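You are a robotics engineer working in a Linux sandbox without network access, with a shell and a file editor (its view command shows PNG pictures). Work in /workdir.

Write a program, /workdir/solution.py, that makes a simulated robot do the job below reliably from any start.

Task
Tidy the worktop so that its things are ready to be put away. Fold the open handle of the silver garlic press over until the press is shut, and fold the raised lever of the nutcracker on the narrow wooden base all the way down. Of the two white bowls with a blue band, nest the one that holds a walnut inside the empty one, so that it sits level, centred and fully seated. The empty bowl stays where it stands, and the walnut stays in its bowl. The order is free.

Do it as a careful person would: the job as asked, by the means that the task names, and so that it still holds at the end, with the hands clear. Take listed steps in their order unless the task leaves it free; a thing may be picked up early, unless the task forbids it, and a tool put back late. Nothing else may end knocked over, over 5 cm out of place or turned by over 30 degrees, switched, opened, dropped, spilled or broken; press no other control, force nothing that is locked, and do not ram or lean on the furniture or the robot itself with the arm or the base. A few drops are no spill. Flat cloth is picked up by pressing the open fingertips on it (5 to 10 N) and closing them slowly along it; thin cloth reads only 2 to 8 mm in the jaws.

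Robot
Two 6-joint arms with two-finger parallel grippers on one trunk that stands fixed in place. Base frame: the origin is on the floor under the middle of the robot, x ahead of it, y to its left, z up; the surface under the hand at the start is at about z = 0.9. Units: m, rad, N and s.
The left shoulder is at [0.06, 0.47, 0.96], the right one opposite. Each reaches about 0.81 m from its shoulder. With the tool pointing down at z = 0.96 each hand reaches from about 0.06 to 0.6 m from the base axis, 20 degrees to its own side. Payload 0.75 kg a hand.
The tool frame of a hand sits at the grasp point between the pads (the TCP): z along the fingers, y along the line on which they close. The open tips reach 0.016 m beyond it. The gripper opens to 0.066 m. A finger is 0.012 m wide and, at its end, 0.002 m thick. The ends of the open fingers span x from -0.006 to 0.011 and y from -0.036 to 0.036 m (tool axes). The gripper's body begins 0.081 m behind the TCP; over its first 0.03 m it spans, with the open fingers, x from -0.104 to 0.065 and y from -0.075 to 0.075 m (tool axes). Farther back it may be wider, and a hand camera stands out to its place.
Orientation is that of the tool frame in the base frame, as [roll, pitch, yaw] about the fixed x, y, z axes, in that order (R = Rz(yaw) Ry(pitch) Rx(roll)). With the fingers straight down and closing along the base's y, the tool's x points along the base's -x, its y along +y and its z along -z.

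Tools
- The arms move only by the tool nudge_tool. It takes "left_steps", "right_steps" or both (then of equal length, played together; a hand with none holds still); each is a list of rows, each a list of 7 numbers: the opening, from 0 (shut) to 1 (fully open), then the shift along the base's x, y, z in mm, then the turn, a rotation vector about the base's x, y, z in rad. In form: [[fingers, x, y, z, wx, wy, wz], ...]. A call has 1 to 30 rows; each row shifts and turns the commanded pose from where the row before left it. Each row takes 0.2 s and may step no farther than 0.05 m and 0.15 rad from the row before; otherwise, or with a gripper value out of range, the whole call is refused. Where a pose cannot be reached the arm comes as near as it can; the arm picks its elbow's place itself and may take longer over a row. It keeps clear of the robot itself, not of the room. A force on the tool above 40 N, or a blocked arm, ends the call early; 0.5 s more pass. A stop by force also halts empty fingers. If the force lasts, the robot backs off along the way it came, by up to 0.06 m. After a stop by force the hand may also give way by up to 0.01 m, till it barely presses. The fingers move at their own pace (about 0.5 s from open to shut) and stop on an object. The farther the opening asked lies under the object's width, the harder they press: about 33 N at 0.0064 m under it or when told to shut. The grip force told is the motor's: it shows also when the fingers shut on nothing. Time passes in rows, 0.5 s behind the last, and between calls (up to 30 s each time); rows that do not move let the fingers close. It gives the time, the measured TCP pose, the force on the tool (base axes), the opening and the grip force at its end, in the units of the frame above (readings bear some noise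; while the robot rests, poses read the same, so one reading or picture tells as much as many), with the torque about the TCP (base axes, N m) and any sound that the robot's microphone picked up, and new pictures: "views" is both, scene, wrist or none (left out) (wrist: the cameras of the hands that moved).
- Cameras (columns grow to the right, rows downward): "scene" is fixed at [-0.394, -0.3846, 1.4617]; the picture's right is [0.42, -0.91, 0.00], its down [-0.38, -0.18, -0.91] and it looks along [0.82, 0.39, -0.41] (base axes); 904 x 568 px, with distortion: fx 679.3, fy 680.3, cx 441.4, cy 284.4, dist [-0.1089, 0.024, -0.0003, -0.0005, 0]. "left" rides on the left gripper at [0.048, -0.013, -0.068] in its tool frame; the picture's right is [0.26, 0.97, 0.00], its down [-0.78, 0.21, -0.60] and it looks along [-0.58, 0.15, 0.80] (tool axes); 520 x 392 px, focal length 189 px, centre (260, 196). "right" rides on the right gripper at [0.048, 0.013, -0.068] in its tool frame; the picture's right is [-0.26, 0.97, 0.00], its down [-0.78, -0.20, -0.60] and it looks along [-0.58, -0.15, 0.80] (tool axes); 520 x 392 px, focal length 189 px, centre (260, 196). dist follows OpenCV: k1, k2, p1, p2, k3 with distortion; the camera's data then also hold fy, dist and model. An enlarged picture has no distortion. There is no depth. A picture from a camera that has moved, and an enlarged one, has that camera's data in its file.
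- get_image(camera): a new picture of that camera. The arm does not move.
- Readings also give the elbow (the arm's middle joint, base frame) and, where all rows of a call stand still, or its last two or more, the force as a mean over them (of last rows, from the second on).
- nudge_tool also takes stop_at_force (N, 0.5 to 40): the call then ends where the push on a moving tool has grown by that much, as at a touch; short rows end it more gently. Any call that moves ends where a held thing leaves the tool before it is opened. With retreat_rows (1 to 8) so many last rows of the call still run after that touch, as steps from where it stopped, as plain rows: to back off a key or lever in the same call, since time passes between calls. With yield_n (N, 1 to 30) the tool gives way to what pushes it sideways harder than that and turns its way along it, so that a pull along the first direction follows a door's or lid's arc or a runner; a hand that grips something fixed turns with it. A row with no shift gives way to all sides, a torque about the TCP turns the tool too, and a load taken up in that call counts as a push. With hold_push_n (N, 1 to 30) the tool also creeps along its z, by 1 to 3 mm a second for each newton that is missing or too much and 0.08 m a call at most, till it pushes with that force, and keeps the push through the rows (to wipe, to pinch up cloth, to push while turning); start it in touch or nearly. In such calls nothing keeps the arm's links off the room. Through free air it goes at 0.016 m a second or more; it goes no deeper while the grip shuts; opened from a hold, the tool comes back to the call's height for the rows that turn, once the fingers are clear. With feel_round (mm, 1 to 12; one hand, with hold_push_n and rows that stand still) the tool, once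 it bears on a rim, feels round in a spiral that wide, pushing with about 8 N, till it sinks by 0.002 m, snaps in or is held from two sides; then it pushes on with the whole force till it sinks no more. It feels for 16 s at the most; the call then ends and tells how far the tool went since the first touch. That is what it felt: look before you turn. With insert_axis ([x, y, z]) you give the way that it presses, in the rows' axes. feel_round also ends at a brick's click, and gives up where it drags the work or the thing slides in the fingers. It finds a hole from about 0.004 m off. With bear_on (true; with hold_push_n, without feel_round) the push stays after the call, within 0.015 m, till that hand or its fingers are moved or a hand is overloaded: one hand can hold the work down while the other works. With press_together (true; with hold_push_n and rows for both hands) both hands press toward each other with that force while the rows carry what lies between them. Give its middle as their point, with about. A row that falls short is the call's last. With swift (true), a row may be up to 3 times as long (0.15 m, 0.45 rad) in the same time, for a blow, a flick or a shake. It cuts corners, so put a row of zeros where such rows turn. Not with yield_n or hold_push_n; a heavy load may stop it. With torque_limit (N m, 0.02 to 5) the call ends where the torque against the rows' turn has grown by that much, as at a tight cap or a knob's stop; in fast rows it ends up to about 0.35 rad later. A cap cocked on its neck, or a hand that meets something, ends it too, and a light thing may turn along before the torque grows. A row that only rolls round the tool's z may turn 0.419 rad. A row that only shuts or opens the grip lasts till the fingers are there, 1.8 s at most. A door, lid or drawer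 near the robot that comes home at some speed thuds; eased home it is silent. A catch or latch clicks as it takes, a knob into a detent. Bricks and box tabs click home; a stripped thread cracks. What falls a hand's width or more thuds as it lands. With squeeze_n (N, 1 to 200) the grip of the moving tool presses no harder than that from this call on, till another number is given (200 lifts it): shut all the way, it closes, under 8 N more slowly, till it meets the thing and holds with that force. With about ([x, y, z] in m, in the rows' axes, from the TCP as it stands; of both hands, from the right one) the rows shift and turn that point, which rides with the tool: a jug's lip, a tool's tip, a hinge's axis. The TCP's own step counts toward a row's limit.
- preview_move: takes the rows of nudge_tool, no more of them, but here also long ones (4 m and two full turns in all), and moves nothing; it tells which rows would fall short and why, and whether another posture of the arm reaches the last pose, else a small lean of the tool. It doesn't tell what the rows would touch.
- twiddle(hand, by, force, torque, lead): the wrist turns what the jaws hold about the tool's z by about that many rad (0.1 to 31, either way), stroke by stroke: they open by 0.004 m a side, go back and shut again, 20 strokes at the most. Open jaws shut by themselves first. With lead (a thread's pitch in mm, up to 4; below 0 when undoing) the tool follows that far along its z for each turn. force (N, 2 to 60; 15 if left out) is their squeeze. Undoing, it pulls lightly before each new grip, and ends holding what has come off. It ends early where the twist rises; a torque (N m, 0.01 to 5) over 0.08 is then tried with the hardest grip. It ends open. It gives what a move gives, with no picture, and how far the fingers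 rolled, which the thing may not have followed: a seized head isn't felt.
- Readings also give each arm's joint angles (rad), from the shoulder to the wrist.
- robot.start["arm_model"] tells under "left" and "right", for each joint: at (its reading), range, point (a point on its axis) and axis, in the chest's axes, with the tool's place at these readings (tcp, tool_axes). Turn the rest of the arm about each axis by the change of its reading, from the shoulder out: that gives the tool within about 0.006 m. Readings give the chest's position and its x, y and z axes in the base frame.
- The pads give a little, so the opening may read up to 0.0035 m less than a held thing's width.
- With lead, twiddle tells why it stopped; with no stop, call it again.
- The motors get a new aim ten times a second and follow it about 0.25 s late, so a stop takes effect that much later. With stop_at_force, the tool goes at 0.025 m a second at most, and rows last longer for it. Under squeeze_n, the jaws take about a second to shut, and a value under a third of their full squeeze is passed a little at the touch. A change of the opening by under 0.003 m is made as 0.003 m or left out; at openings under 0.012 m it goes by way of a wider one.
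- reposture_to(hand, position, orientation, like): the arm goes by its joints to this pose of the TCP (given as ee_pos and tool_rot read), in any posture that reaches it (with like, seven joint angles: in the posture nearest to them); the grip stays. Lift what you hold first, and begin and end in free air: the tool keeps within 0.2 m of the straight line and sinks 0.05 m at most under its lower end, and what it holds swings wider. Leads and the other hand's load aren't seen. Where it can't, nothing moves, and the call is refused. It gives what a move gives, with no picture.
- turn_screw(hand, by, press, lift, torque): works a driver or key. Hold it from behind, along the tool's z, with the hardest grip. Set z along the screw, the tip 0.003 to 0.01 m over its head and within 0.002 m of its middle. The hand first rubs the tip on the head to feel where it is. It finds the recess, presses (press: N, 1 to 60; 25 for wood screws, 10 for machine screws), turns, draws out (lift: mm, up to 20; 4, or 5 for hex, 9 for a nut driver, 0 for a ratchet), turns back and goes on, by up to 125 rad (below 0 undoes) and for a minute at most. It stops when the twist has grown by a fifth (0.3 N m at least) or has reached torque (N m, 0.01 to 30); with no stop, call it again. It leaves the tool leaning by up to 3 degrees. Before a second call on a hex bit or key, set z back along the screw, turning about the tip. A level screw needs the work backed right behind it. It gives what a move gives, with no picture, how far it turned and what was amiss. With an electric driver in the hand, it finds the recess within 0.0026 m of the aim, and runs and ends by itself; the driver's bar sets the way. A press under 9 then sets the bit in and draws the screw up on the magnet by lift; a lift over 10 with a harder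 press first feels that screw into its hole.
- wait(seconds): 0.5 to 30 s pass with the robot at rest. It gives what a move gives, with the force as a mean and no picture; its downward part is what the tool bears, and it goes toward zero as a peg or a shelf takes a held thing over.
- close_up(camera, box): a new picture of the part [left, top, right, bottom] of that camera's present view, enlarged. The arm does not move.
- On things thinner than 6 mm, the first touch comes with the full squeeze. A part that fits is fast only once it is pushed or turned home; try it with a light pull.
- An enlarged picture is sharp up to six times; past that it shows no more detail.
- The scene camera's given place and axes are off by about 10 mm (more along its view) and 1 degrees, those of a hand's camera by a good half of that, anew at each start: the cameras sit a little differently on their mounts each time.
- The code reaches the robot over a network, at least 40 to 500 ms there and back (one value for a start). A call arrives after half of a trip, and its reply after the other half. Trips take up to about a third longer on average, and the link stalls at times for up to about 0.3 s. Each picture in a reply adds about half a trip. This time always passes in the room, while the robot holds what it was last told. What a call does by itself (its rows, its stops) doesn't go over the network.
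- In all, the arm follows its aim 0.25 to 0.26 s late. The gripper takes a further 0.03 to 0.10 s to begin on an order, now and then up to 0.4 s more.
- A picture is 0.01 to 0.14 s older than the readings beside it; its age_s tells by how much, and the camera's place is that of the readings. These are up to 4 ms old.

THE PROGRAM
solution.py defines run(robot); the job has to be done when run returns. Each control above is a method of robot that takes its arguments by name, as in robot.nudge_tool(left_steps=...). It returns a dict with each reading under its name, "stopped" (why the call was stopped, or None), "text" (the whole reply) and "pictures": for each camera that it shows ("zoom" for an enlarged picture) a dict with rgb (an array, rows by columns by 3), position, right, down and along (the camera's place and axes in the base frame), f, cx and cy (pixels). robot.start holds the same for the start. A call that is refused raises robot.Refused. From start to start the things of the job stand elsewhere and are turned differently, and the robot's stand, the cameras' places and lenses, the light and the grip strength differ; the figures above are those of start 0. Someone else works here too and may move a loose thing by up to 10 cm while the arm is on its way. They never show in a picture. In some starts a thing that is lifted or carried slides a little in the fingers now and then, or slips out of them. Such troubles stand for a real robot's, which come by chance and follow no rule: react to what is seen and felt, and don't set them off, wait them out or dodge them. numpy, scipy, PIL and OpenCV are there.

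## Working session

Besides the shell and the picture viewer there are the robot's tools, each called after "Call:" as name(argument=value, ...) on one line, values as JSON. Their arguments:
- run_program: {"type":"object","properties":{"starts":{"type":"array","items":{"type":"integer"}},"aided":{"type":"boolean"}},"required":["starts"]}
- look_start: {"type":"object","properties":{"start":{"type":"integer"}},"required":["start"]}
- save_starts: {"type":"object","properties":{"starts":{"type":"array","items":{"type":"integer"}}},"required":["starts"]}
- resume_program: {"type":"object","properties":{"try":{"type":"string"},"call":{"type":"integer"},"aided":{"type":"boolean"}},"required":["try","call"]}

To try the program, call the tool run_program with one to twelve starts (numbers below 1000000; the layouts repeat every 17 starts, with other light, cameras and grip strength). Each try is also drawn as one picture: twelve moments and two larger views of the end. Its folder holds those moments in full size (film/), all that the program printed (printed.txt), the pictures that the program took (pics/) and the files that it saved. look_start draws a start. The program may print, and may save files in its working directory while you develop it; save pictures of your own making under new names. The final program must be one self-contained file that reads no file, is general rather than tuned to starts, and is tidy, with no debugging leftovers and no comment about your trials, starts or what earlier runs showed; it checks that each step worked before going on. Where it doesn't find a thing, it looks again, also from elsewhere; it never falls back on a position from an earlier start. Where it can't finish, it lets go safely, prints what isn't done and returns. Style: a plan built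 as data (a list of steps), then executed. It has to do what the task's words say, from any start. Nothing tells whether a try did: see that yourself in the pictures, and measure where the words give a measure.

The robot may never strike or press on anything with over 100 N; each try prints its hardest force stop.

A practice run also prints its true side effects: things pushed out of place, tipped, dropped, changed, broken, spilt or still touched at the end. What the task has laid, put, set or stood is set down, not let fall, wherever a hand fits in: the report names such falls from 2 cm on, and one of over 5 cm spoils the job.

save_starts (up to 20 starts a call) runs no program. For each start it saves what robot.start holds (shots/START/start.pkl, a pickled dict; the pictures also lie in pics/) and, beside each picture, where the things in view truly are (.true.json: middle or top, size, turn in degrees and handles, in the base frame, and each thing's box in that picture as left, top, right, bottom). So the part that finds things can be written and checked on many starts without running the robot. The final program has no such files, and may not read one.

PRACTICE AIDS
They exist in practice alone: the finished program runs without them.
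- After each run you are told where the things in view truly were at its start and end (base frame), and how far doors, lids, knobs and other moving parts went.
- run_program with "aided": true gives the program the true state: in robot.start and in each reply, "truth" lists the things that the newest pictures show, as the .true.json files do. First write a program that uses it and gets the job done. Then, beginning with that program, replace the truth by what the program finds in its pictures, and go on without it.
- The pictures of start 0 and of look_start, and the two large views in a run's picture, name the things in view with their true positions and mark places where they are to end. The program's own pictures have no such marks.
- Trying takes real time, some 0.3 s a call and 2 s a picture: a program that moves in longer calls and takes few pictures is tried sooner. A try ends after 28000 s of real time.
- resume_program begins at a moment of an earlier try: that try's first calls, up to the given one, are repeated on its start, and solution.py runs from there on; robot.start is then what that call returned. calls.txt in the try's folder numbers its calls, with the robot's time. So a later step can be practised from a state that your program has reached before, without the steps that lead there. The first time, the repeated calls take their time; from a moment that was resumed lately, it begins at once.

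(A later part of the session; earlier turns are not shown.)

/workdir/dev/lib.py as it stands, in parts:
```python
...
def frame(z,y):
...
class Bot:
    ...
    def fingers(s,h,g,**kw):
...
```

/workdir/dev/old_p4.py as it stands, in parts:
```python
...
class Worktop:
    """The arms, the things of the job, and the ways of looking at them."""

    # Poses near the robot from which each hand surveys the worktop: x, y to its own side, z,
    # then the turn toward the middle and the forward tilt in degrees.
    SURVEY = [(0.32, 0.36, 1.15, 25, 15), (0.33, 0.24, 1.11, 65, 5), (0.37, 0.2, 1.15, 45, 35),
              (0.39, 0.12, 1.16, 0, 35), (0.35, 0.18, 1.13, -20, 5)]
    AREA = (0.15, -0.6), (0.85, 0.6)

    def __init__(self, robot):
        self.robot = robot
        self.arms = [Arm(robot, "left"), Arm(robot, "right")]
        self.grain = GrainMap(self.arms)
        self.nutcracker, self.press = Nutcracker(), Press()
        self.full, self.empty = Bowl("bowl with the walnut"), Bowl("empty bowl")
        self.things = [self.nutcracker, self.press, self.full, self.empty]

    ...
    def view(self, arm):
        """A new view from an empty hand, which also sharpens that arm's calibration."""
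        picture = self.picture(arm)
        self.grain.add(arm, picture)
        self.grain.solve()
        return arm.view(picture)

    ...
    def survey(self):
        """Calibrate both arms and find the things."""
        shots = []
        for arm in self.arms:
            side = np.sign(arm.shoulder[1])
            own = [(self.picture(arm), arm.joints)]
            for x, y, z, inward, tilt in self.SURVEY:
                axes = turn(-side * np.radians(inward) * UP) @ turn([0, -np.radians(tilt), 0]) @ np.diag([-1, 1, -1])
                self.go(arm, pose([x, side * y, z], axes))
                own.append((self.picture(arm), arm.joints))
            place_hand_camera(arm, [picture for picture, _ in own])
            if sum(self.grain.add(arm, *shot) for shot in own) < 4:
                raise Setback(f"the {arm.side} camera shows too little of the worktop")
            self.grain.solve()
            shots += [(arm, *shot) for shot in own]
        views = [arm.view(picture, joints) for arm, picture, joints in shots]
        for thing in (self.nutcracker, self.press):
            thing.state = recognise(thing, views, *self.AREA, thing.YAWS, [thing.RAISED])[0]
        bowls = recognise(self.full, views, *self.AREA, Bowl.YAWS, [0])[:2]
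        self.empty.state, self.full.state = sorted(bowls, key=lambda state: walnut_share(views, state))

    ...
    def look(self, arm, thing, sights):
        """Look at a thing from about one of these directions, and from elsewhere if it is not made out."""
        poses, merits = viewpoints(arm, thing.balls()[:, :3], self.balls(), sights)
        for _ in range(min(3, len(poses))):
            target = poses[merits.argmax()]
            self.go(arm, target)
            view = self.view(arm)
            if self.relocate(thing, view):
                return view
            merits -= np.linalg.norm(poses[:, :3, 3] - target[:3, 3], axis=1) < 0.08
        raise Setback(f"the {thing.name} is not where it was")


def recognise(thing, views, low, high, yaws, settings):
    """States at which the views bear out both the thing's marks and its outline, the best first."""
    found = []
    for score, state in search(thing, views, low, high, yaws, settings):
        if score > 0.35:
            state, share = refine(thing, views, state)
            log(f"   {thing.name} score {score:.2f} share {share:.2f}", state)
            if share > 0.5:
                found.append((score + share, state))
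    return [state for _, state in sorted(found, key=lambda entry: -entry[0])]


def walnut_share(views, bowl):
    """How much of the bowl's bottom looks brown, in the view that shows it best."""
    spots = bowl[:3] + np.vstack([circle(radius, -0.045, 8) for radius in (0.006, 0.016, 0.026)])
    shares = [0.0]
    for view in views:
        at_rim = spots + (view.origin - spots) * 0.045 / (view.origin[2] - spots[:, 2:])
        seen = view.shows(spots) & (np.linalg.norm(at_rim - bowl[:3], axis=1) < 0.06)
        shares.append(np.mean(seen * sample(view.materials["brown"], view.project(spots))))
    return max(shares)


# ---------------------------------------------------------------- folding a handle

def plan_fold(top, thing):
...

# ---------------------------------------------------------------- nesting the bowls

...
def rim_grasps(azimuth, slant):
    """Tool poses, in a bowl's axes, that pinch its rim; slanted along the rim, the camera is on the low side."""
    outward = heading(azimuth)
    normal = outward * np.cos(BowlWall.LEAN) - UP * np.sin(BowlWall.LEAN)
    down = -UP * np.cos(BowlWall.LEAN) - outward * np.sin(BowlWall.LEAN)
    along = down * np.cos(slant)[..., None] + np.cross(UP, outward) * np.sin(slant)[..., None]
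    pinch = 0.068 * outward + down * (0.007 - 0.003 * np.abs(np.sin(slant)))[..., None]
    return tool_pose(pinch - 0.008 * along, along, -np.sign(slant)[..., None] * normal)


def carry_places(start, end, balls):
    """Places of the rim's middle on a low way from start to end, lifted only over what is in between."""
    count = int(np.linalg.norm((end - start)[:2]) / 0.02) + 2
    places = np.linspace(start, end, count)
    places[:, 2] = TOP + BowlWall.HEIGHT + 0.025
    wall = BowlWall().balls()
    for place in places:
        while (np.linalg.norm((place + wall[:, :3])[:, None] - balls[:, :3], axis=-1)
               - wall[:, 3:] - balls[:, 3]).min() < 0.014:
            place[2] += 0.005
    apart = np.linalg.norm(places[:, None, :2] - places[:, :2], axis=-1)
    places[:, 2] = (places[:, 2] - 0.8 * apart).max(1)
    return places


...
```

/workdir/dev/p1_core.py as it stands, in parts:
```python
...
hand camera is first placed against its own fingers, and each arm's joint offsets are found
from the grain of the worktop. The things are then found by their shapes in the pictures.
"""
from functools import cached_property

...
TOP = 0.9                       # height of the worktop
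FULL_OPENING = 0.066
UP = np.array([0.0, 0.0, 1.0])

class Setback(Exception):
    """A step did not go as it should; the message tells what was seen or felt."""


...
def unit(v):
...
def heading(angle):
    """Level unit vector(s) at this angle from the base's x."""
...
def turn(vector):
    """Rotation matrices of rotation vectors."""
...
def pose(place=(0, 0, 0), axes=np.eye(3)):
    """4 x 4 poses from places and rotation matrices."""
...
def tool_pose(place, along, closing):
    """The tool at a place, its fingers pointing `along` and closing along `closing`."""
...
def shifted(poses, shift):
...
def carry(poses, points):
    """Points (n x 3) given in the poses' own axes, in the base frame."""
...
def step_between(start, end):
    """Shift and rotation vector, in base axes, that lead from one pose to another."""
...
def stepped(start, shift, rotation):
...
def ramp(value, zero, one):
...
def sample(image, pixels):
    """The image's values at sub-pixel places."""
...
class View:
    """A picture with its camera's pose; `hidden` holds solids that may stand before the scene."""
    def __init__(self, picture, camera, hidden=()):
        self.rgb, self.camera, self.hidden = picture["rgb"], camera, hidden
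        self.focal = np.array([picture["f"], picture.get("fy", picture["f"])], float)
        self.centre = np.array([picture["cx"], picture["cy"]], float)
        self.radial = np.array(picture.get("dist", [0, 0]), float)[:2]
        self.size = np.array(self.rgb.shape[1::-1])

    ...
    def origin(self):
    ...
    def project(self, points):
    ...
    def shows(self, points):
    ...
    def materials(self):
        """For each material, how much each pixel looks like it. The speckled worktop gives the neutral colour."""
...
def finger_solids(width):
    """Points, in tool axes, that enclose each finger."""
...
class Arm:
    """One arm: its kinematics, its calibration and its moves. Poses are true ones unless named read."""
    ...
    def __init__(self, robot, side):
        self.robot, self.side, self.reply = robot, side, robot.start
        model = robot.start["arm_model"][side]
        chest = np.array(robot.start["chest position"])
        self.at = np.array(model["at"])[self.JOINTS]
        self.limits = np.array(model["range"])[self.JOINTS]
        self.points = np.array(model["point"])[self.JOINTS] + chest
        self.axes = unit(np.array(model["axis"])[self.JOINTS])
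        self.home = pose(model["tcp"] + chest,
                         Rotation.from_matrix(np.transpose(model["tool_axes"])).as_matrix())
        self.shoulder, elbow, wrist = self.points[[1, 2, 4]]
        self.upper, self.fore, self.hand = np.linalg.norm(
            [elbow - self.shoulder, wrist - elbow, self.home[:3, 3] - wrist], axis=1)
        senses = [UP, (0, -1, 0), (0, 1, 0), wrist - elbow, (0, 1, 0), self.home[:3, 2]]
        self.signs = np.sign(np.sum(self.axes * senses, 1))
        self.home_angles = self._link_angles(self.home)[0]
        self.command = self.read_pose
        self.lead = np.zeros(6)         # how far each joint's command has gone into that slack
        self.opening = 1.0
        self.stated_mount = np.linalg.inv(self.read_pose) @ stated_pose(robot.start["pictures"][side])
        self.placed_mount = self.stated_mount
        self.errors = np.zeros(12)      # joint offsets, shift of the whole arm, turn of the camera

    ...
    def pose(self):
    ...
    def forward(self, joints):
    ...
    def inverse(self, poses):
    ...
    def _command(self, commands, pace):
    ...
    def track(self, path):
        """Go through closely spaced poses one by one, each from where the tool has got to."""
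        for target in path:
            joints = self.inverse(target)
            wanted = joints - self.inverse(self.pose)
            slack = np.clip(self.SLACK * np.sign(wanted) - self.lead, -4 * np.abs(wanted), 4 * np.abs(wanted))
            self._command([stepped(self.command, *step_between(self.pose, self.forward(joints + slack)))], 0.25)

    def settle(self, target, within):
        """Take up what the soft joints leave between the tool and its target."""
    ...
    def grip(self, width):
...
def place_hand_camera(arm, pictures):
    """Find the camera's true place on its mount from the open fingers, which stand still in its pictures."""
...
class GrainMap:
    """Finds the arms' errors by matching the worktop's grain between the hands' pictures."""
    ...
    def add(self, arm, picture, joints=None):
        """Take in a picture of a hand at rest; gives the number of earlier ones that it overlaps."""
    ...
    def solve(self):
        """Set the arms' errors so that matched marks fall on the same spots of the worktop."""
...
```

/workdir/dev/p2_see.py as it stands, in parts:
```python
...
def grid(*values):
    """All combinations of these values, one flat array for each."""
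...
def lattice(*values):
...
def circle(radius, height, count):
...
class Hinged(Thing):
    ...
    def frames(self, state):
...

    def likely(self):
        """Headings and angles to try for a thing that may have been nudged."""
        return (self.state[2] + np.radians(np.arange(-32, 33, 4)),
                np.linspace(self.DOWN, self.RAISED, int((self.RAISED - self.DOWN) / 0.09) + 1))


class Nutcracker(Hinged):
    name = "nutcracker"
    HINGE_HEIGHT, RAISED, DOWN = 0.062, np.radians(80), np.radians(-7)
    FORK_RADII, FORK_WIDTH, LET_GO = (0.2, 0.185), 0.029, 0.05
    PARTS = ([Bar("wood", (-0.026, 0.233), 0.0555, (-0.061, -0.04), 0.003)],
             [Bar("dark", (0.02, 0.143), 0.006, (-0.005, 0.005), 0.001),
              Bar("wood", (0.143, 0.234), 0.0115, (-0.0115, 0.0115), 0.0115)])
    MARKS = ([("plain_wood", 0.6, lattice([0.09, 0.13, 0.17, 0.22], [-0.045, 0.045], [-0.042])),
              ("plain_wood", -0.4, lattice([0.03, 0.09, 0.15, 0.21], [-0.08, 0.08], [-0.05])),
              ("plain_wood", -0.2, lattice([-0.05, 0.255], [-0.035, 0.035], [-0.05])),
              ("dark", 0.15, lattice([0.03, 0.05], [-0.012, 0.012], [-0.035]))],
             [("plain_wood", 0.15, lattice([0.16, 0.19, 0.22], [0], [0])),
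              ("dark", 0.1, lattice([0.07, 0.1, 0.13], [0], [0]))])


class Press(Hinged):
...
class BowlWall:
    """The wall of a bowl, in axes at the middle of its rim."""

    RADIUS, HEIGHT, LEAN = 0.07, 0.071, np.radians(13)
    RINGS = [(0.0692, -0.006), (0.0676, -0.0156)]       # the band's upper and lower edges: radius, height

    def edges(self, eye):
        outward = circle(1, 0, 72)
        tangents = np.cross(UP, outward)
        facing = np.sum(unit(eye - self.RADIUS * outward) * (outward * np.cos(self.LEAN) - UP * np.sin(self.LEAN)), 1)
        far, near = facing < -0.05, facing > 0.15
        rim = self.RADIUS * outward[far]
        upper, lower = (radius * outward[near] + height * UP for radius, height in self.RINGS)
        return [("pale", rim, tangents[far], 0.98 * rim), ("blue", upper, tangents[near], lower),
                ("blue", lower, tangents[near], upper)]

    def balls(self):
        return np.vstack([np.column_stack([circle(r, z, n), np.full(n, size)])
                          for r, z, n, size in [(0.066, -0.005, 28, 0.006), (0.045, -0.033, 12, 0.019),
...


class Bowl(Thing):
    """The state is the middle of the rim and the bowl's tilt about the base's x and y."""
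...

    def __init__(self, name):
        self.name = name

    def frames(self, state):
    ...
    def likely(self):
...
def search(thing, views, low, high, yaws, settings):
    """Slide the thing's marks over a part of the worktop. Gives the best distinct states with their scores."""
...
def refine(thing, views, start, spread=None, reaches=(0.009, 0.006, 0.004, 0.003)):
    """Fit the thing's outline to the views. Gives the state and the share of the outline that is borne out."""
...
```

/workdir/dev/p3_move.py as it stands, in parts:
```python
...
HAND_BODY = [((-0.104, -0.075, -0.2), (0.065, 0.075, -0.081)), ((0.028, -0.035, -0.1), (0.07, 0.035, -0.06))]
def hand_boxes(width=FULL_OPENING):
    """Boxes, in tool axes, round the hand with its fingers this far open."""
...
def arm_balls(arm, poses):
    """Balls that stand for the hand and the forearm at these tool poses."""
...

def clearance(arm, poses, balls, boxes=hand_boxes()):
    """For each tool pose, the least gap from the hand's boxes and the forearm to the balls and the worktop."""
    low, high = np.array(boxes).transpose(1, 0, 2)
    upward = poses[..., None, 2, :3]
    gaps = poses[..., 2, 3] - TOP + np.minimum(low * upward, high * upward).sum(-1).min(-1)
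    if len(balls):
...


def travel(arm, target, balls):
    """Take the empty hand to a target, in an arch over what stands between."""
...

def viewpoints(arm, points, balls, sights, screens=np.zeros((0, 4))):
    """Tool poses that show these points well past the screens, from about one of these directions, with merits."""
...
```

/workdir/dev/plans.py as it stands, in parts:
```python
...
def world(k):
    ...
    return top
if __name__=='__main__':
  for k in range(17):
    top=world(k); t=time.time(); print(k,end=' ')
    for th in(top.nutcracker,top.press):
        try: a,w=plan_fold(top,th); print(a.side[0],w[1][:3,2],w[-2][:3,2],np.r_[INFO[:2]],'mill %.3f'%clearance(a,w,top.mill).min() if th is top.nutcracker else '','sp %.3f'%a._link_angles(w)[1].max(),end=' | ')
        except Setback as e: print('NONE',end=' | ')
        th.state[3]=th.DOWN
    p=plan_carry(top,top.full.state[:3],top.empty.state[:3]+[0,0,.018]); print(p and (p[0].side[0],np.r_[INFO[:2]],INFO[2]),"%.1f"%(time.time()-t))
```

```bash
cd /workdir; python3 - <<'E'
s=open('dev/p1_core.py').read()
s=s.replace('''            self._command([stepped(self.command, *step_between(self.pose, self.forward(joints + slack)))], 0.25)

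''','''            self.nudge(*step_between(self.pose, self.forward(joints + slack)))

    def nudge(self, shift, rotation=(0, 0, 0)):
        """One slow step. Friction alone can read as a high force in a stretched arm, so a lone stop is let pass."""
        try:
            self._command([stepped(self.command, shift, rotation)], 0.25)
            self.stops = max(self.stops - 0.5, 0)
        except Setback as setback:
            self.stops += 1
            if "force" not in str(setback) or self.stops > 3:
                self.stops = 0
                raise

''')
s=s.replace('''        self.opening = 1.0
''','''        self.opening, self.stops = 1.0, 0
''',1)
open('dev/p1_core.py','w').write(s)
s=open('dev/p3_move.py').read()
s=s.replace('''def clearance(arm, poses, balls, boxes=hand_boxes()):
    """For each tool pose, the least gap from the hand's boxes and the forearm to the balls and the worktop."""''','''def clearance(arm, poses, balls, boxes=hand_boxes(), floor=TOP):
    """For each tool pose, the least gap from the hand's boxes and the forearm to the balls and the floor."""''')
s=s.replace("poses[..., 2, 3] - TOP +","poses[..., 2, 3] - floor +")
s=s.replace('''def clearance(''','''def hand_solids(arm):
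    """Points, in the base frame, that enclose each part of a hand."""
    boxes = [lattice(*zip(low, high)) for low, high in HAND_BODY]
    return [carry(arm.pose, solid) for solid in finger_solids(arm.width) + boxes]


def clearance(''',1)
s=s.replace("sights, screens=np.zeros((0, 4))):","sights, screens):")
s+='''

def best_way(arms, ways, penalty, gaps):
    """The arm and the index of the way that is best within reach and clear of things, or None.

    `gaps` gives, for an arm and some of the ways, each kind of clearance that matters.
    """
    best, merit = None, -5
    for arm in arms:
        jumps = np.abs(np.diff(arm.inverse(ways), axis=-2)).max((-1, -2))
        ease = np.minimum(arm.ease(ways).min(-1), 4 * (1 - jumps))
        order = np.argsort(penalty - ease)
        order = order[ease[order] > 0]
        for first in range(0, len(order), 50):
            some = order[first:first + 50]
            if ease[some[0]] - penalty[some[0]] <= merit:
                break
            free = np.array(gaps(arm, ways[some]))
            merits = ease[some] - penalty[some] - 25 * np.maximum(0.025 - free, 0).sum(0) - 10 * (free.min(0) < 0.005)
            if merits.max() > merit:
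                best, merit = (arm, some[merits.argmax()]), merits.max()
                INFO[:] = np.r_[ease[best[1]], free[:, merits.argmax()]],  # build: drop
    return best
INFO = []  # build: drop
'''
open('dev/p3_move.py','w').write(s)
s=open('dev/p2_see.py').read()
s=s.replace("FORK_RADII, FORK_WIDTH, LET_GO = (0.2, 0.185)","FORK_RADII, FORK_WIDTH, LET_GO = (0.2, 0.175)")
s=s.replace('''    def likely(self):
        return self.YAWS, [0]
''','''    def likely(self):
        return self.YAWS, self.rises

    def at(self, frame):
        """The state that goes with a frame."""
        return np.append(frame[:3, 3], np.cross(UP, frame[:3, 2])[:2])
''')
s=s.replace('''    def __init__(self, name):
        self.name = name
''','''    def __init__(self, name, rises):
        self.name, self.rises = name, rises
''')
s=s.replace('''    RADIUS, HEIGHT, LEAN = 0.07, 0.071, np.radians(13)
''','''    RADIUS, HEIGHT, LEAN = 0.07, 0.071, np.radians(13)
    NEST_RISE = 0.018                                   # from rim to rim when one is fully seated in the other
    HULL = np.vstack([circle(r, z, 16) for r, z in [(0.072, 0), (0.069, -0.016), (0.064, -0.035), (0.04, -0.071)]])
''')
s+='''

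def recognise(thing, views, low, high, yaws, settings):
    """States at which the views bear out both the thing's marks and its outline, the best first."""
    found = []
    for score, state in search(thing, views, low, high, yaws, settings):
        if score > 0.35:
            state, share = refine(thing, views, state)
            log(f"   {thing.name} score {score:.2f} share {share:.2f}", state)  # build: drop
            if share > 0.5:
                found.append((score + share, state))
    return [state for _, state in sorted(found, key=lambda entry: -entry[0])]


def holds_walnut(views, bowl):
    """Whether a good part of the bowl's bottom looks brown in one of the views."""
    spots = bowl[:3] + np.vstack([circle(radius, -0.045, 8) for radius in (0.006, 0.016, 0.026)])
    shares = []
    for view in views:
        at_rim = spots + (view.origin - spots) * 0.045 / (view.origin[2] - spots[:, 2:])
        seen = view.shows(spots) & (np.linalg.norm(at_rim - bowl[:3], axis=1) < 0.06)
        shares.append(np.mean(seen * sample(view.materials["brown"], view.project(spots))))
    log("   walnut", bowl[:3], max(shares))  # build: drop
    return max(shares) > 0.12
'''
open('dev/p2_see.py','w').write(s)
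s=open('dev/p1_core.py').read()
s=s.replace('''

class Setback''','''
LOGGER = [print]  # build: drop
def log(*words): LOGGER[0](*words)  # build: drop
DUMP = []  # build: drop


class Setback''',1)
s=s.replace("from functools import cached_property","from collections import namedtuple\nfrom functools import cached_property, partial")
open('dev/p1_core.py','w').write(s)
E
cat > dev/p4_job.py <<'E'
from p3_move import *  # build: drop


# ---------------------------------------------------------------- the worktop as the robot knows it

class Worktop:
    """The arms, the things of the job, and the ways of looking at them."""

    # Poses near the robot from which each hand surveys the worktop: x, y to its own side, z,
    # then the turn toward the middle and the forward tilt in degrees.
    SURVEY = [(0.32, 0.36, 1.15, 25, 15), (0.33, 0.24, 1.11, 65, 5), (0.37, 0.2, 1.15, 45, 35),
              (0.39, 0.12, 1.16, 0, 35), (0.35, 0.18, 1.13, -20, 5)]
    VARIANTS = np.array([(0, 0, 0, 0, 0), (0.02, -0.05, 0.04, -15, 5), (-0.02, 0.04, 0.02, 15, -5), (0, -0.08, 0.07, 0, 0)])
    AREA = (0.15, -0.6), (0.85, 0.6)

    def __init__(self, robot):
        self.robot = robot
        self.arms = [Arm(robot, "left"), Arm(robot, "right")]
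        self.grain = GrainMap(self.arms)
        self.nutcracker, self.press = Nutcracker(), Press()
        self.full, self.empty = Bowl("bowl with the walnut", [0, BowlWall.NEST_RISE]), Bowl("empty bowl", [0])
        self.things = [self.nutcracker, self.press, self.full, self.empty]
        self.fence, self.surveys = np.zeros((0, 4)), 0

    # room to move

    def balls(self, *left_out):
        return np.vstack([self.fence] + [thing.balls() for thing in self.things
                                         if thing.state is not None and thing not in left_out])

    def fence_in(self):
        """Other things stand behind and beside those of the job, from the nutcracker's hinge on: keep off there."""
        radius, centres = 0.12, self.balls()[:, :2]
        (_, right), (back, left) = centres.min(0) - 0.045 - radius, centres.max(0) + 0.045 + radius
        sides = lattice(np.linspace(self.nutcracker.state[0] + 0.02, back, 4), [right, left], [TOP + 0.125], [radius])
        self.fence = np.vstack([sides, lattice([back + 0.03], np.linspace(right, left, 10), [TOP + 0.1], [radius])])

    def other(self, arm):
        return self.arms[1 - self.arms.index(arm)]

    def go(self, arm, target):
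        """Take an empty hand to a pose, round the things and the other arm."""
        if arm.opening < 1:
            arm.grip(FULL_OPENING)
        other = self.other(arm)
        travel(arm, target, np.vstack([self.balls(), arm_balls(other, other.pose)]))

    def is_parked(self, arm):
        return np.linalg.norm(arm.pose[:3, 3] - arm.home[:3, 3]) < 0.06

    def park(self, arm):
        if not self.is_parked(arm):
            self.go(arm, arm.home)

    # looking

    def picture(self, arm):
        return self.robot.get_image(camera=arm.side)["pictures"][arm.side]

    def view(self, arm):
        """A new view from an empty hand, which also sharpens that arm's calibration."""
        picture = self.picture(arm)
        self.grain.add(arm, picture)
        self.grain.solve()
        return arm.view(picture)

    def tour(self, arm, stations):
        """Take pictures from these survey poses and calibrate the arm by them."""
        side = np.sign(arm.shoulder[1])
        self.park(self.other(arm))
        self.park(arm)
        shots = [(self.picture(arm), arm.joints)]
        for x, y, z, inward, tilt in stations:
            axes = turn(-side * np.radians(inward) * UP) @ turn([0, -np.radians(tilt), 0]) @ np.diag([-1, 1, -1])
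            self.go(arm, pose([x, side * y, z], axes))
            shots.append((self.picture(arm), arm.joints))
        if arm.placed_mount is arm.stated_mount:
            place_hand_camera(arm, [picture for picture, _ in shots])
        if sum(self.grain.add(arm, *shot) for shot in shots) < 4:
            raise Setback(f"the {arm.side} camera shows too little of the worktop")
        self.grain.solve()
        return [(arm, *shot) for shot in shots]

    def survey(self):
        """Look the worktop over with both hands, from other poses each time, for the things not known."""
        if self.surveys == len(self.VARIANTS):
            raise Setback("the worktop has been searched from all sides")
        stations = self.SURVEY + self.VARIANTS[self.surveys]
        self.surveys += 1
        shots = [shot for arm in self.arms for shot in self.tour(arm, stations)]
        views = [arm.view(picture, joints) for arm, picture, joints in shots]
        for thing in (self.nutcracker, self.press):
            if thing.state is None:
                angles = np.linspace(thing.RAISED, thing.DOWN, 1 if self.surveys == 1 else 6)
                thing.state = next(iter(recognise(thing, views, *self.AREA, thing.YAWS, angles)), None)
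        if not self.knows(self.full, self.empty):
            bowls = recognise(self.full, views, *self.AREA, *self.full.likely())
            self.full.state = next((state for state in bowls if holds_walnut(views, state)), None)
            if self.knows(self.full):
                self.empty.state = next((state for state in bowls if self.may_be(self.empty, state)), self.empty.state)
        if self.knows(*self.things) and not len(self.fence):
            self.fence_in()

    def knows(self, *things):
        return all(thing.state is not None for thing in things)

    def require(self, *things):
        if not self.knows(*things):
            self.survey()
        for thing in things:
            if thing.state is None:
                raise Setback(f"the {thing.name} is not to be seen")

    def may_be(self, thing, state):
        """False for a state at which one bowl would be mistaken for the other."""
        twin = {self.full: self.empty, self.empty: self.full}.get(thing)
        if twin is None or twin.state is None or np.linalg.norm(state[:2] - twin.state[:2]) > 0.06:
            return True
        return thing is self.full and state[2] > twin.state[2] + BowlWall.NEST_RISE / 2

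    def sighting(self, thing, view):
        """The state at which a view shows a thing near where it was, or None."""
        found = recognise(thing, [view], thing.state[:2] - 0.13, thing.state[:2] + 0.13, *thing.likely())
        return next((state for state in found if self.may_be(thing, state)), None)

    def look(self, thing, sights, arm=None):
        """Find a thing anew from about one of these directions, and from elsewhere if it is not made out."""
        arm = arm or min(self.arms, key=lambda arm: np.linalg.norm(thing.state[:2] - arm.shoulder[:2]))
        self.park(self.other(arm))
        screens = self.balls(thing, self.empty)[len(self.fence):]
        poses, merits = viewpoints(arm, thing.balls()[:, :3], self.balls(), sights, screens)
        for _ in range(min(3, len(poses))):
            target = poses[merits.argmax()]
            self.go(arm, target)
            picture = self.view(arm)
            DUMP.append(("look", thing.name, picture, thing.state))  # build: drop
            state = self.sighting(thing, picture)
            if state is not None:
                thing.state = state
                return picture
            merits -= np.linalg.norm(poses[:, :3, 3] - target[:3, 3], axis=1) < 0.08
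        self.park(arm)
        thing.state = None
        raise Setback(f"the {thing.name} is not where it was")

    def confirm(self, thing, view, least):
        """Make sure that a thing is still where it was: so much of its outline has to show there."""
        DUMP.append(("confirm", thing.name, view, thing.state, least))  # build: drop
        state, share = refine(thing, [view], thing.state, thing.SPREAD / 4)
        moved = np.linalg.norm(thing.balls(state) - thing.balls(), axis=1).mean()
        log("confirm", thing.name, f"share {share:.2f} moved {moved * 1000:.1f}")  # build: drop
        if share < least or moved > 0.008:
            raise Setback(f"the {thing.name} no longer shows where it was")


# ---------------------------------------------------------------- folding a handle

def plan_fold(top, thing):
    """The arm and the tool poses that lead the handle round its hinge, lying loose between the fingers.

    The fingers come at a slant from the side, so that one is before the handle and one behind it.
    The first pose stands off from the handle, and so does the last.
    """
    angles = np.linspace(thing.state[3], thing.DOWN + thing.LET_GO, int((thing.state[3] - thing.DOWN) / 0.08) + 3)
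    shares = np.linspace(0, 1, len(angles))
    handles = np.array([thing.frames([*thing.state[:3], angle])[1] for angle in angles])
    first, last, side, radius, sense = (values[:, None] for values in grid(
        np.radians(np.arange(0, 171, 10)), np.radians(np.arange(40, 141, 10)), np.radians([-50, -40, 40, 50]),
        thing.FORK_RADII, [1, -1]))
    slants = first + (last - first) * shares - angles
    along = -np.stack(np.broadcast_arrays(np.cos(side) * np.cos(slants), np.sin(side),
                                          np.cos(side) * np.sin(slants)), -1)
    depths = np.interp(angles - thing.DOWN, [0.1, 0.35], [-0.003, 0.008])[:, None]
    ways = handles @ tool_pose(radius[..., None] * [1, 0, 0] + depths * along, along,
                               sense[..., None] * np.cross([1, 0, 0], along))
    ways = np.concatenate([ways[:, :1] @ pose([0, 0, -0.07]), ways, ways[:, -1:] @ pose([0, 0, -0.06])], 1)
    penalty = (0.15 * np.abs(slants[:, -1] - slants[:, 0]) + 8 * (radius.max() - radius[:, 0])
               + 10 * (np.abs(slants).max(1) > 2) + 0.5 * np.abs(slants[:, -1] - 1.5) - 0.5 * np.abs(side[:, 0]))
    steps = np.linspace(0, len(angles) - 1, 7).astype(int)

    def gaps(arm, some):
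        own = [clearance(arm, some[:, k + 1], thing.balls([*thing.state[:3], angles[k]]), HAND_BODY) for k in steps]
        others = clearance(arm, some[:, [0, *steps + 1, -1]], top.balls(thing), hand_boxes(0.03), floor=0)
        return np.min(own, 0), others.min(1)

    plan = best_way(top.arms, ways, penalty, gaps)
    if plan is None:
        raise Setback(f"neither arm can swing the handle of the {thing.name}")
    return plan[0], ways[plan[1]]


def is_folded(top, thing):
    top.require(thing)
    across = heading(thing.state[2] + np.pi / 2)
    top.look(thing, [across - 0.8 * UP, -across - 0.8 * UP])
    log("angle", thing.name, np.degrees(thing.state[3]))  # build: drop
    return thing.state[3] < thing.DOWN + np.radians(4.5)


def fold(top, thing):
    arm, way = plan_fold(top, thing)
    log(arm.side, way[1][:3, 2], way[-2][:3, 2], INFO)  # build: drop
    top.park(top.other(arm))
    top.go(arm, way[0])
    arm.settle(way[0], 0.004)
    top.confirm(thing, top.view(arm), 0.35)
    arm.grip(thing.FORK_WIDTH + 0.02 * ramp(thing.state[3] - thing.DOWN, 0.1, 0.3))
    try:
        arm.track([way[1] @ pose([0, 0, -distance]) for distance in (0.05, 0.03, 0.015, 0)])
        arm.settle(way[1], 0.002)
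        top.confirm(thing, arm.view(top.picture(arm)), 0.2)
        arm.grip(thing.FORK_WIDTH)
        arm.track(way[2:-1])
        thing.state[3] = thing.DOWN
    finally:
        arm.track([arm.pose @ pose([0, 0, -distance]) for distance in (0.01, 0.025, 0.06)])


# ---------------------------------------------------------------- nesting the bowls

def rim_grasps(azimuth, slant):
    """Tool poses, in a bowl's axes, that pinch its rim; slanted along the rim, the camera is on the low side."""
    outward = heading(azimuth)
    normal = outward * np.cos(BowlWall.LEAN) - UP * np.sin(BowlWall.LEAN)
    down = -UP * np.cos(BowlWall.LEAN) - outward * np.sin(BowlWall.LEAN)
    along = down * np.cos(slant)[..., None] + np.cross(UP, outward) * np.sin(slant)[..., None]
    pinch = 0.068 * outward + down * (0.007 - 0.003 * np.abs(np.sin(slant)))[..., None]
    return tool_pose(pinch - 0.008 * along, along, -np.sign(slant)[..., None] * normal)


def carry_places(start, end, balls):
    """Places of the rim's middle on a low way from start to end, lifted only over what is in between."""
    places = np.linspace(start, end, int(np.linalg.norm((end - start)[:2]) / 0.025) + 2)
    places[:, 2] = TOP + BowlWall.HEIGHT + 0.02
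    wall = BowlWall().balls()
    for place in places:
        while (np.linalg.norm((place + wall[:, :3])[:, None] - balls[:, :3], axis=-1)
               - wall[:, 3:] - balls[:, 3]).min() < 0.016:
            place[2] += 0.005
    apart = np.linalg.norm(places[:, None, :2] - places[:, :2], axis=-1)
    places[:, 2] = (places[:, 2] - 0.8 * apart).max(1)
    return places


def plan_carry(top, start, goal):
    """The arm, its grasp in the bowl's axes, and the bowl's poses on the way to above the goal; or None."""
    places = carry_places(start, goal, top.balls(top.full)[len(top.fence):])
    first, swing, slant = grid(np.radians(np.arange(0, 360, 10)), np.radians(np.arange(-90, 91, 15)),
                               np.radians([-60, -50, -40, -30, -15, 15, 30, 40, 50, 60]))
    grasps = rim_grasps(first, slant)
    shares = np.concatenate([[0, 0], np.linspace(0, 1, len(places)), [1, 1]])
    bowls = pose(np.vstack([start + 0.06 * UP, start, places, goal, goal + 0.05 * UP]),
                 turn(np.outer(swing, shares)[..., None] * UP))
    penalty = 0.6 * slant ** 2 + 0.02 * np.abs(swing) / (np.linalg.norm(goal - start) / 2 + 0.01)

    def gaps(arm, some):
        return (clearance(arm, some, top.balls(top.full, top.empty), hand_boxes(0.035)).min(1),
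                clearance(arm, some, top.empty.balls(), HAND_BODY).min(1))

    plan = best_way(top.arms, bowls @ grasps[:, None], penalty, gaps)
    if plan: INFO.append(np.degrees([first[plan[1]], swing[plan[1]], slant[plan[1]]]))  # build: drop
    return plan and (plan[0], grasps[plan[1]], bowls[plan[1], 2:-2])


def plan_relay(top, start, goal):
    """A carry to a free spot from which the other hand can go on to the goal."""
    spots = lattice(np.arange(0.4, 0.61, 0.05), np.arange(-0.25, 0.26, 0.05), [TOP + BowlWall.HEIGHT])
    balls = top.balls(top.full)
    room = (np.linalg.norm(spots[:, None, :2] - balls[:, :2], axis=-1) - balls[:, 3]).min(1)
    spots = spots[room > BowlWall.RADIUS + 0.025]
    lengths = np.linalg.norm(spots - start, axis=1) ** 2 + np.linalg.norm(spots - goal, axis=1) ** 2
    for spot in spots[np.argsort(lengths)[:10]]:
        plan = plan_carry(top, spot, goal) and plan_carry(top, start, spot)
        if plan:
            return plan
    raise Setback("neither arm can bring the bowl with the walnut to the empty one")


def see_empty_bowl(top, view):
    """Place the empty bowl by what shows of it under the other. False if it is not where it was."""
    wall = carry(top.full.frames(top.full.state)[0], BowlWall.HULL)
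    view = View(view.picture, view.camera, [*view.hidden, wall[wall[:, 2] > top.empty.state[2]]])
    state, share = refine(top.empty, [view], top.empty.state, [0.005, 0.005, 0.0003, 0.001, 0.001])
    log("   empty", state[:3], f"{share:.2f} rel", (top.full.state - state)[:3] * 1000, np.degrees(top.full.state[3:]))  # build: drop
    if share > 0.5:
        top.empty.state[:2] = state[:2]
    return share > 0.5


class Carry:
    """One hand carries the bowl with the walnut by its rim, while the other watches it go into the empty one."""

    def __init__(self, top, arm, grasp, way):
        self.top, self.arm, self.grasp, self.way = top, arm, grasp, way
        self.watcher = top.other(arm)
        self.passed = [top.full.frames(top.full.state)[0]]

    @property
    def holding(self):
        return self.arm.opening == 0 and self.arm.width > 0.002

    @property
    def bowl(self):
        return self.arm.pose @ np.linalg.inv(self.grasp)

    @property
    def seat(self):
        return self.top.empty.state[:3] + BowlWall.NEST_RISE * UP

    def post_watcher(self):
        """Put the other hand where it sees the empty bowl well and is out of the way."""
        top, seated = self.top, pose(self.seat, self.way[-1][:3, :3]) @ self.grasp
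        swept = arm_balls(self.arm, np.array([self.arm.pose, *self.way[::-2] @ self.grasp, seated]))
        points = np.vstack([circle(BowlWall.RADIUS, rise, 12) + self.seat for rise in (-0.035, 0, 0.07)])
        screens = np.vstack([arm_balls(self.arm, seated), top.balls(top.full, top.empty)[len(top.fence):]])
        poses, merits = viewpoints(self.watcher, points, np.vstack([top.balls(), swept]),
                                   heading(np.arange(0, 2 * np.pi, 0.2)) - 0.8 * UP, screens)
        if not len(poses):
            raise Setback("there is no place from which to watch the empty bowl")
        top.go(self.watcher, poses[merits.argmax()])
        self.find_empty_bowl(top.view(self.watcher))

    def find_empty_bowl(self, view):
        top = self.top
        if not see_empty_bowl(top, view):
            top.empty.state = top.sighting(top.empty, view)
            raise Setback("the empty bowl no longer shows where it was")

    def watch(self):
        """See both bowls from the other hand, and correct the grasp by where the held one hangs."""
        top, expected = self.top, self.bowl
        view = self.watcher.view(top.picture(self.watcher), hidden=hand_solids(self.arm))
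        DUMP.append(("watch", top.full.name, view, top.full.at(expected), top.empty.state.copy(), TRUTH[0]))  # build: drop
        state, share = refine(top.full, [view], top.full.at(expected))
        log("watch", (state - top.full.at(expected))[:3] * 1000, f"{share:.2f} w {self.arm.width}")  # build: drop
        if share > 0.6:
            top.full.state = state
            tilt = np.cross(expected[:3, 2], top.full.frames(state)[0][:3, 2])
            self.grasp = np.linalg.inv(pose(state[:3], turn(tilt) @ expected[:3, :3])) @ self.arm.pose
        self.find_empty_bowl(view)

    def approach(self):
        above = shifted(self.passed[0] @ self.grasp, 0.06 * UP)
        self.top.park(self.watcher)
        self.top.go(self.arm, above)
        self.arm.settle(above, 0.004)

    def pick(self):
        arm, target = self.arm, self.passed[0] @ self.grasp
        self.top.confirm(self.top.full, self.top.view(arm), 0.45)
        arm.grip(0.03)
        arm.track([shifted(target, height * UP) for height in (0.04, 0.022, 0.008, 0)])
        arm.settle(target, 0.002)
        arm.grip(0)
        log("width", arm.width)  # build: drop
        if not 0.002 < arm.width < 0.012:
            raise Setback("the fingers did not close on the bowl's rim")

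    def move(self, bowl):
        self.arm.track([bowl @ self.grasp])
        if not self.holding:
            raise Setback("the bowl has slipped out of the fingers")
        self.top.full.state = self.top.full.at(self.bowl)

    def cross(self, watched):
        for bowl in self.way:
            self.move(bowl)
            self.passed.append(bowl)
            if watched and np.linalg.norm((bowl[:3, 3] - self.seat)[:2]) < 0.13:
                self.watch()

    def touch_down(self, height):
        """Sink in small even steps until the bowl is borne, which it should be with its rim at this height."""
        stalls = 0
        for _ in range(14):
            before = self.bowl[2, 3]
            self.arm.nudge(-0.004 * UP)
            stalls = stalls + 1 if before - self.bowl[2, 3] < 0.0012 else 0
            if self.bowl[2, 3] < height - 0.003 or (stalls >= 2 and self.bowl[2, 3] < height + 0.014):
                break
        self.top.full.state = self.top.full.at(self.bowl)

    def lower_into_seat(self):
        """The bowls are not quite round: while this one rides high, lift it, turn it a little and lower it again."""
        axes, rises = self.way[-1][:3, :3], (0.06, 0.045, 0.03, 0.02)
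        sense = max((1, -1), key=lambda s: self.arm.ease(pose(self.seat, turn(0.4 * s * UP) @ axes) @ self.grasp))
        for twist in np.radians([0, 10, 20, 30]):
            for rise in rises:
                self.move(pose(self.seat + rise * UP, turn(sense * twist * UP) @ axes))
                self.watch()
            self.touch_down(self.seat[2])
            self.watch()
            if self.top.full.state[2] < self.seat[2] + 0.002:
                return
            self.move(shifted(self.bowl, 0.02 * UP))
            rises = (0.024, 0.018)
        self.touch_down(self.seat[2])

    def put_down(self, bowl):
        self.move(shifted(bowl, 0.012 * UP))
        self.touch_down(bowl[2, 3])

    def put_back(self):
        for bowl in self.passed[:0:-1]:
            self.move(bowl)
        self.put_down(self.passed[0])

    def let_go(self):
        """Open a little, and draw the fingers up along the bowl's wall."""
        self.arm.grip(0.015)
        outward = unit((self.arm.pose - self.bowl)[:3, 3] * [1, 1, 0])
        self.arm.track([shifted(self.arm.pose, height * (UP + 0.2 * outward)) for height in (0.01, 0.025, 0.05)])


def is_nested(top):
    top.require(top.full, top.empty)
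    view = top.look(top.full, heading(np.arange(0, 2 * np.pi, 0.2)) - 0.9 * UP)
    if np.linalg.norm((top.full.state - top.empty.state)[:2]) > 0.06 or not see_empty_bowl(top, view):
        return False
    offset = top.full.state - top.empty.state
    return (np.linalg.norm(offset[:2]) < 0.006 and offset[2] < BowlWall.NEST_RISE + 0.003
            and np.linalg.norm(top.full.state[3:]) < np.radians(3.5))


def nest(top):
    start, goal = top.full.state[:3], top.empty.state[:3] + BowlWall.NEST_RISE * UP
    direct = plan_carry(top, start, goal)
    job = Carry(top, *(direct or plan_relay(top, start, goal)))
    log(job.arm.side, INFO)  # build: drop
    job.approach()
    if direct:
        job.post_watcher()
    try:
        job.pick()
        job.cross(watched=bool(direct))
        if direct:
            job.lower_into_seat()
        else:
            job.put_down(pose([*job.way[-1][:2, 3], TOP + BowlWall.HEIGHT], job.way[-1][:3, :3]))
    except Setback:
        if job.holding:
            job.put_back()
        raise
    finally:
        job.let_go()


# ---------------------------------------------------------------- the plan

Step = namedtuple("Step", "goal holds act")
ROUNDS, ATTEMPTS = 2, 3


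def make_plan(top):
    """The job as a list of steps: what has to hold, how to see whether it does, and how to bring it about."""
    return [
        Step("finding the things", partial(top.knows, *top.things), top.survey),
        Step("folding the nutcracker's lever down",
             partial(is_folded, top, top.nutcracker), partial(fold, top, top.nutcracker)),
        Step("shutting the garlic press", partial(is_folded, top, top.press), partial(fold, top, top.press)),
        Step("nesting the bowls", partial(is_nested, top), partial(nest, top)),
    ]


def carry_out(step, setbacks):
    """Act until the step's goal is seen to hold, or the attempts are used up."""
    for attempt in range(ATTEMPTS + 1):
        try:
            if step.holds():
                return True
            if attempt < ATTEMPTS:
                step.act()
        except setbacks as setback:
            print(f"Setback in {step.goal}: {setback}")
            log("SETBACK", setback)  # build: drop
    return False


def run(robot):
    top = Worktop(robot)
    setbacks = (Setback, robot.Refused)
    steps = make_plan(top)
    for _ in range(ROUNDS):
        steps = [step for step in steps if not carry_out(step, setbacks)]
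    parking = [Step(f"taking the {arm.side} hand away", partial(top.is_parked, arm), partial(top.park, arm))
               for arm in top.arms]
    steps += [step for step in parking if not carry_out(step, setbacks)]
    for step in steps:
        print(f"Not done: {step.goal}")
TRUTH = [None]  # build: drop
E
sed -i 's/self.rgb, self.camera, self.hidden = picture\["rgb"\], camera, hidden/self.picture, self.rgb, self.camera, self.hidden = picture, picture["rgb"], camera, hidden/' dev/p1_core.py
python3 - <<'E'
s=open('/workdir/dev/plans.py').read()
s=s[:s.index("if __name__")]+'''if __name__=='__main__':
  np.set_printoptions(precision=3)
  for k in range(17):
    top=world(k); t=time.time(); print(k,end=' ')
    for th in(top.nutcracker,top.press):
        try: a,w=plan_fold(top,th); print(a.side[0],w[1][:3,2].round(1),INFO[0],'mill %.3f'%clearance(a,w,top.mill,floor=0).min() if th is top.nutcracker else '',end=' | ')
        except Setback as e: print('NONE',end=' | ')
        th.state[3]=th.DOWN
    p=plan_carry(top,top.full.state[:3],top.empty.state[:3]+[0,0,.018]); print(p and p[0].side[0],*INFO,"%.1f"%(time.time()-t))
'''
open('/workdir/dev/plans.py','w').write(s)
E
python3 dev/plans.py | sed 's/  */ /g'
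```

```text
0 r [ 0.5 0.6 -0.6] [1. 0.024 0.013] mill 0.078 | l [ 0.8 -0.4 -0.5] [0.77 0.024 0.079] | r [0.898 0.047 0.034] [210. 60. 50.] 2.0
1 r [ 0.7 0.6 -0.4] [0.253 0.024 0.006] mill 0.033 | l [ 0.6 -0.5 -0.6] [0.76 0.03 0.1 ] | r [0.735 0.039 0.033] [260. 0. 50.] 1.4
2 r [ 0.7 0.6 -0.4] [0.785 0.024 0.006] mill 0.040 | l [ 0.8 -0.4 -0.5] [0.836 0.024 0.079] | r [0.605 0.033 0.023] [170. -15. -60.] 1.4
3 r [ 0.6 0.6 -0.5] [1. 0.024 0.009] mill 0.035 | l [ 0.8 -0.4 -0.5] [1. 0.024 0.055] | r [0.933 0.047 0.033] [240. 45. 50.] 1.5
4 r [ 0.7 0.6 -0.4] [0.823 0.024 0.006] mill 0.025 | l [ 0.8 -0.4 -0.5] [0.946 0.024 0.079] | r [0.81 0.047 0.033] [170. -15. -50.] 1.3
5 r [ 0.6 0.6 -0.5] [0.962 0.024 0.009] mill 0.018 | l [ 0.8 -0.3 -0.6] [1. 0.024 0.033] | r [0.908 0.045 0.044] [270. 0. 40.] 1.6
6 r [ 0.7 0.6 -0.4] [0.387 0.024 0.006] mill 0.045 | l [ 0.8 0.3 -0.6] [0.94 0.022 0.022] | l [1. 0.047 0.044] [180. 0. 40.] 1.5
7 r [ 0.7 0.6 -0.4] [0.702 0.024 0.006] mill 0.025 | l [ 0.8 -0.3 -0.6] [0.932 0.024 0.076] | l [0.871 0.033 0.023] [170. 30. 60.] 1.6
8 r [ 0.6 0.6 -0.5] [0.934 0.024 0.009] mill 0.023 | l [ 0.8 -0.2 -0.6] [0.945 0.024 0.04 ] | r [1. 0.047 0.044] [270. 0. 40.] 1.4
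9 r [ 0.6 0.6 -0.5] [0.932 0.024 0.009] mill 0.072 | l [ 0.8 0.2 -0.6] [0.643 0.022 0.03 ] | l [0.795 0.033 0.024] [ 90. 0. -60.] 1.4
10 r [ 0.7 0.6 -0.4] [0.25 0.024 0.006] mill 0.037 | NONE | r [0.847 0.047 0.044] [170. 0. -40.] 1.4
11 r [ 0.6 0.6 -0.5] [1. 0.024 0.009] mill 0.030 | l [ 0.8 -0.4 -0.5] [1. 0.024 0.079] | r [1. 0.041 0.033] [230. 30. 50.] 1.5
12 r [ 0.6 0.6 -0.5] [0.929 0.024 0.009] mill 0.025 | l [ 0.8 -0.2 -0.6] [0.927 0.024 0.071] | l [0.963 0.047 0.033] [ 60. 45. -50.] 1.6
13 r [ 0.6 0.6 -0.5] [0.962 0.024 0.009] mill 0.016 | l [ 0.8 -0.3 -0.6] [1. 0.024 0.037] | r [0.982 0.047 0.033] [250. 30. 50.] 1.6
14 r [ 0.7 0.6 -0.4] [0.905 0.024 0.006] mill 0.079 | l [ 0.8 -0.3 -0.6] [1. 0.024 0.076] | l [0.777 0.047 0.033] [170. 15. 50.] 1.3
15 r [ 0.7 0.6 -0.4] [0.676 0.024 0.006] mill 0.030 | l [ 0.8 -0.3 -0.6] [0.932 0.024 0.035] | l [0.672 0.047 0.033] [ 60. 0. -50.] 1.4
16 r [ 0.7 0.6 -0.4] [0.967 0.024 0.006] mill 0.031 | l [ 0.8 0.2 -0.6] [0.742 0.022 0.03 ] | l [0.486 0.033 0.024] [ 90. 0. -60.] 1.6
```

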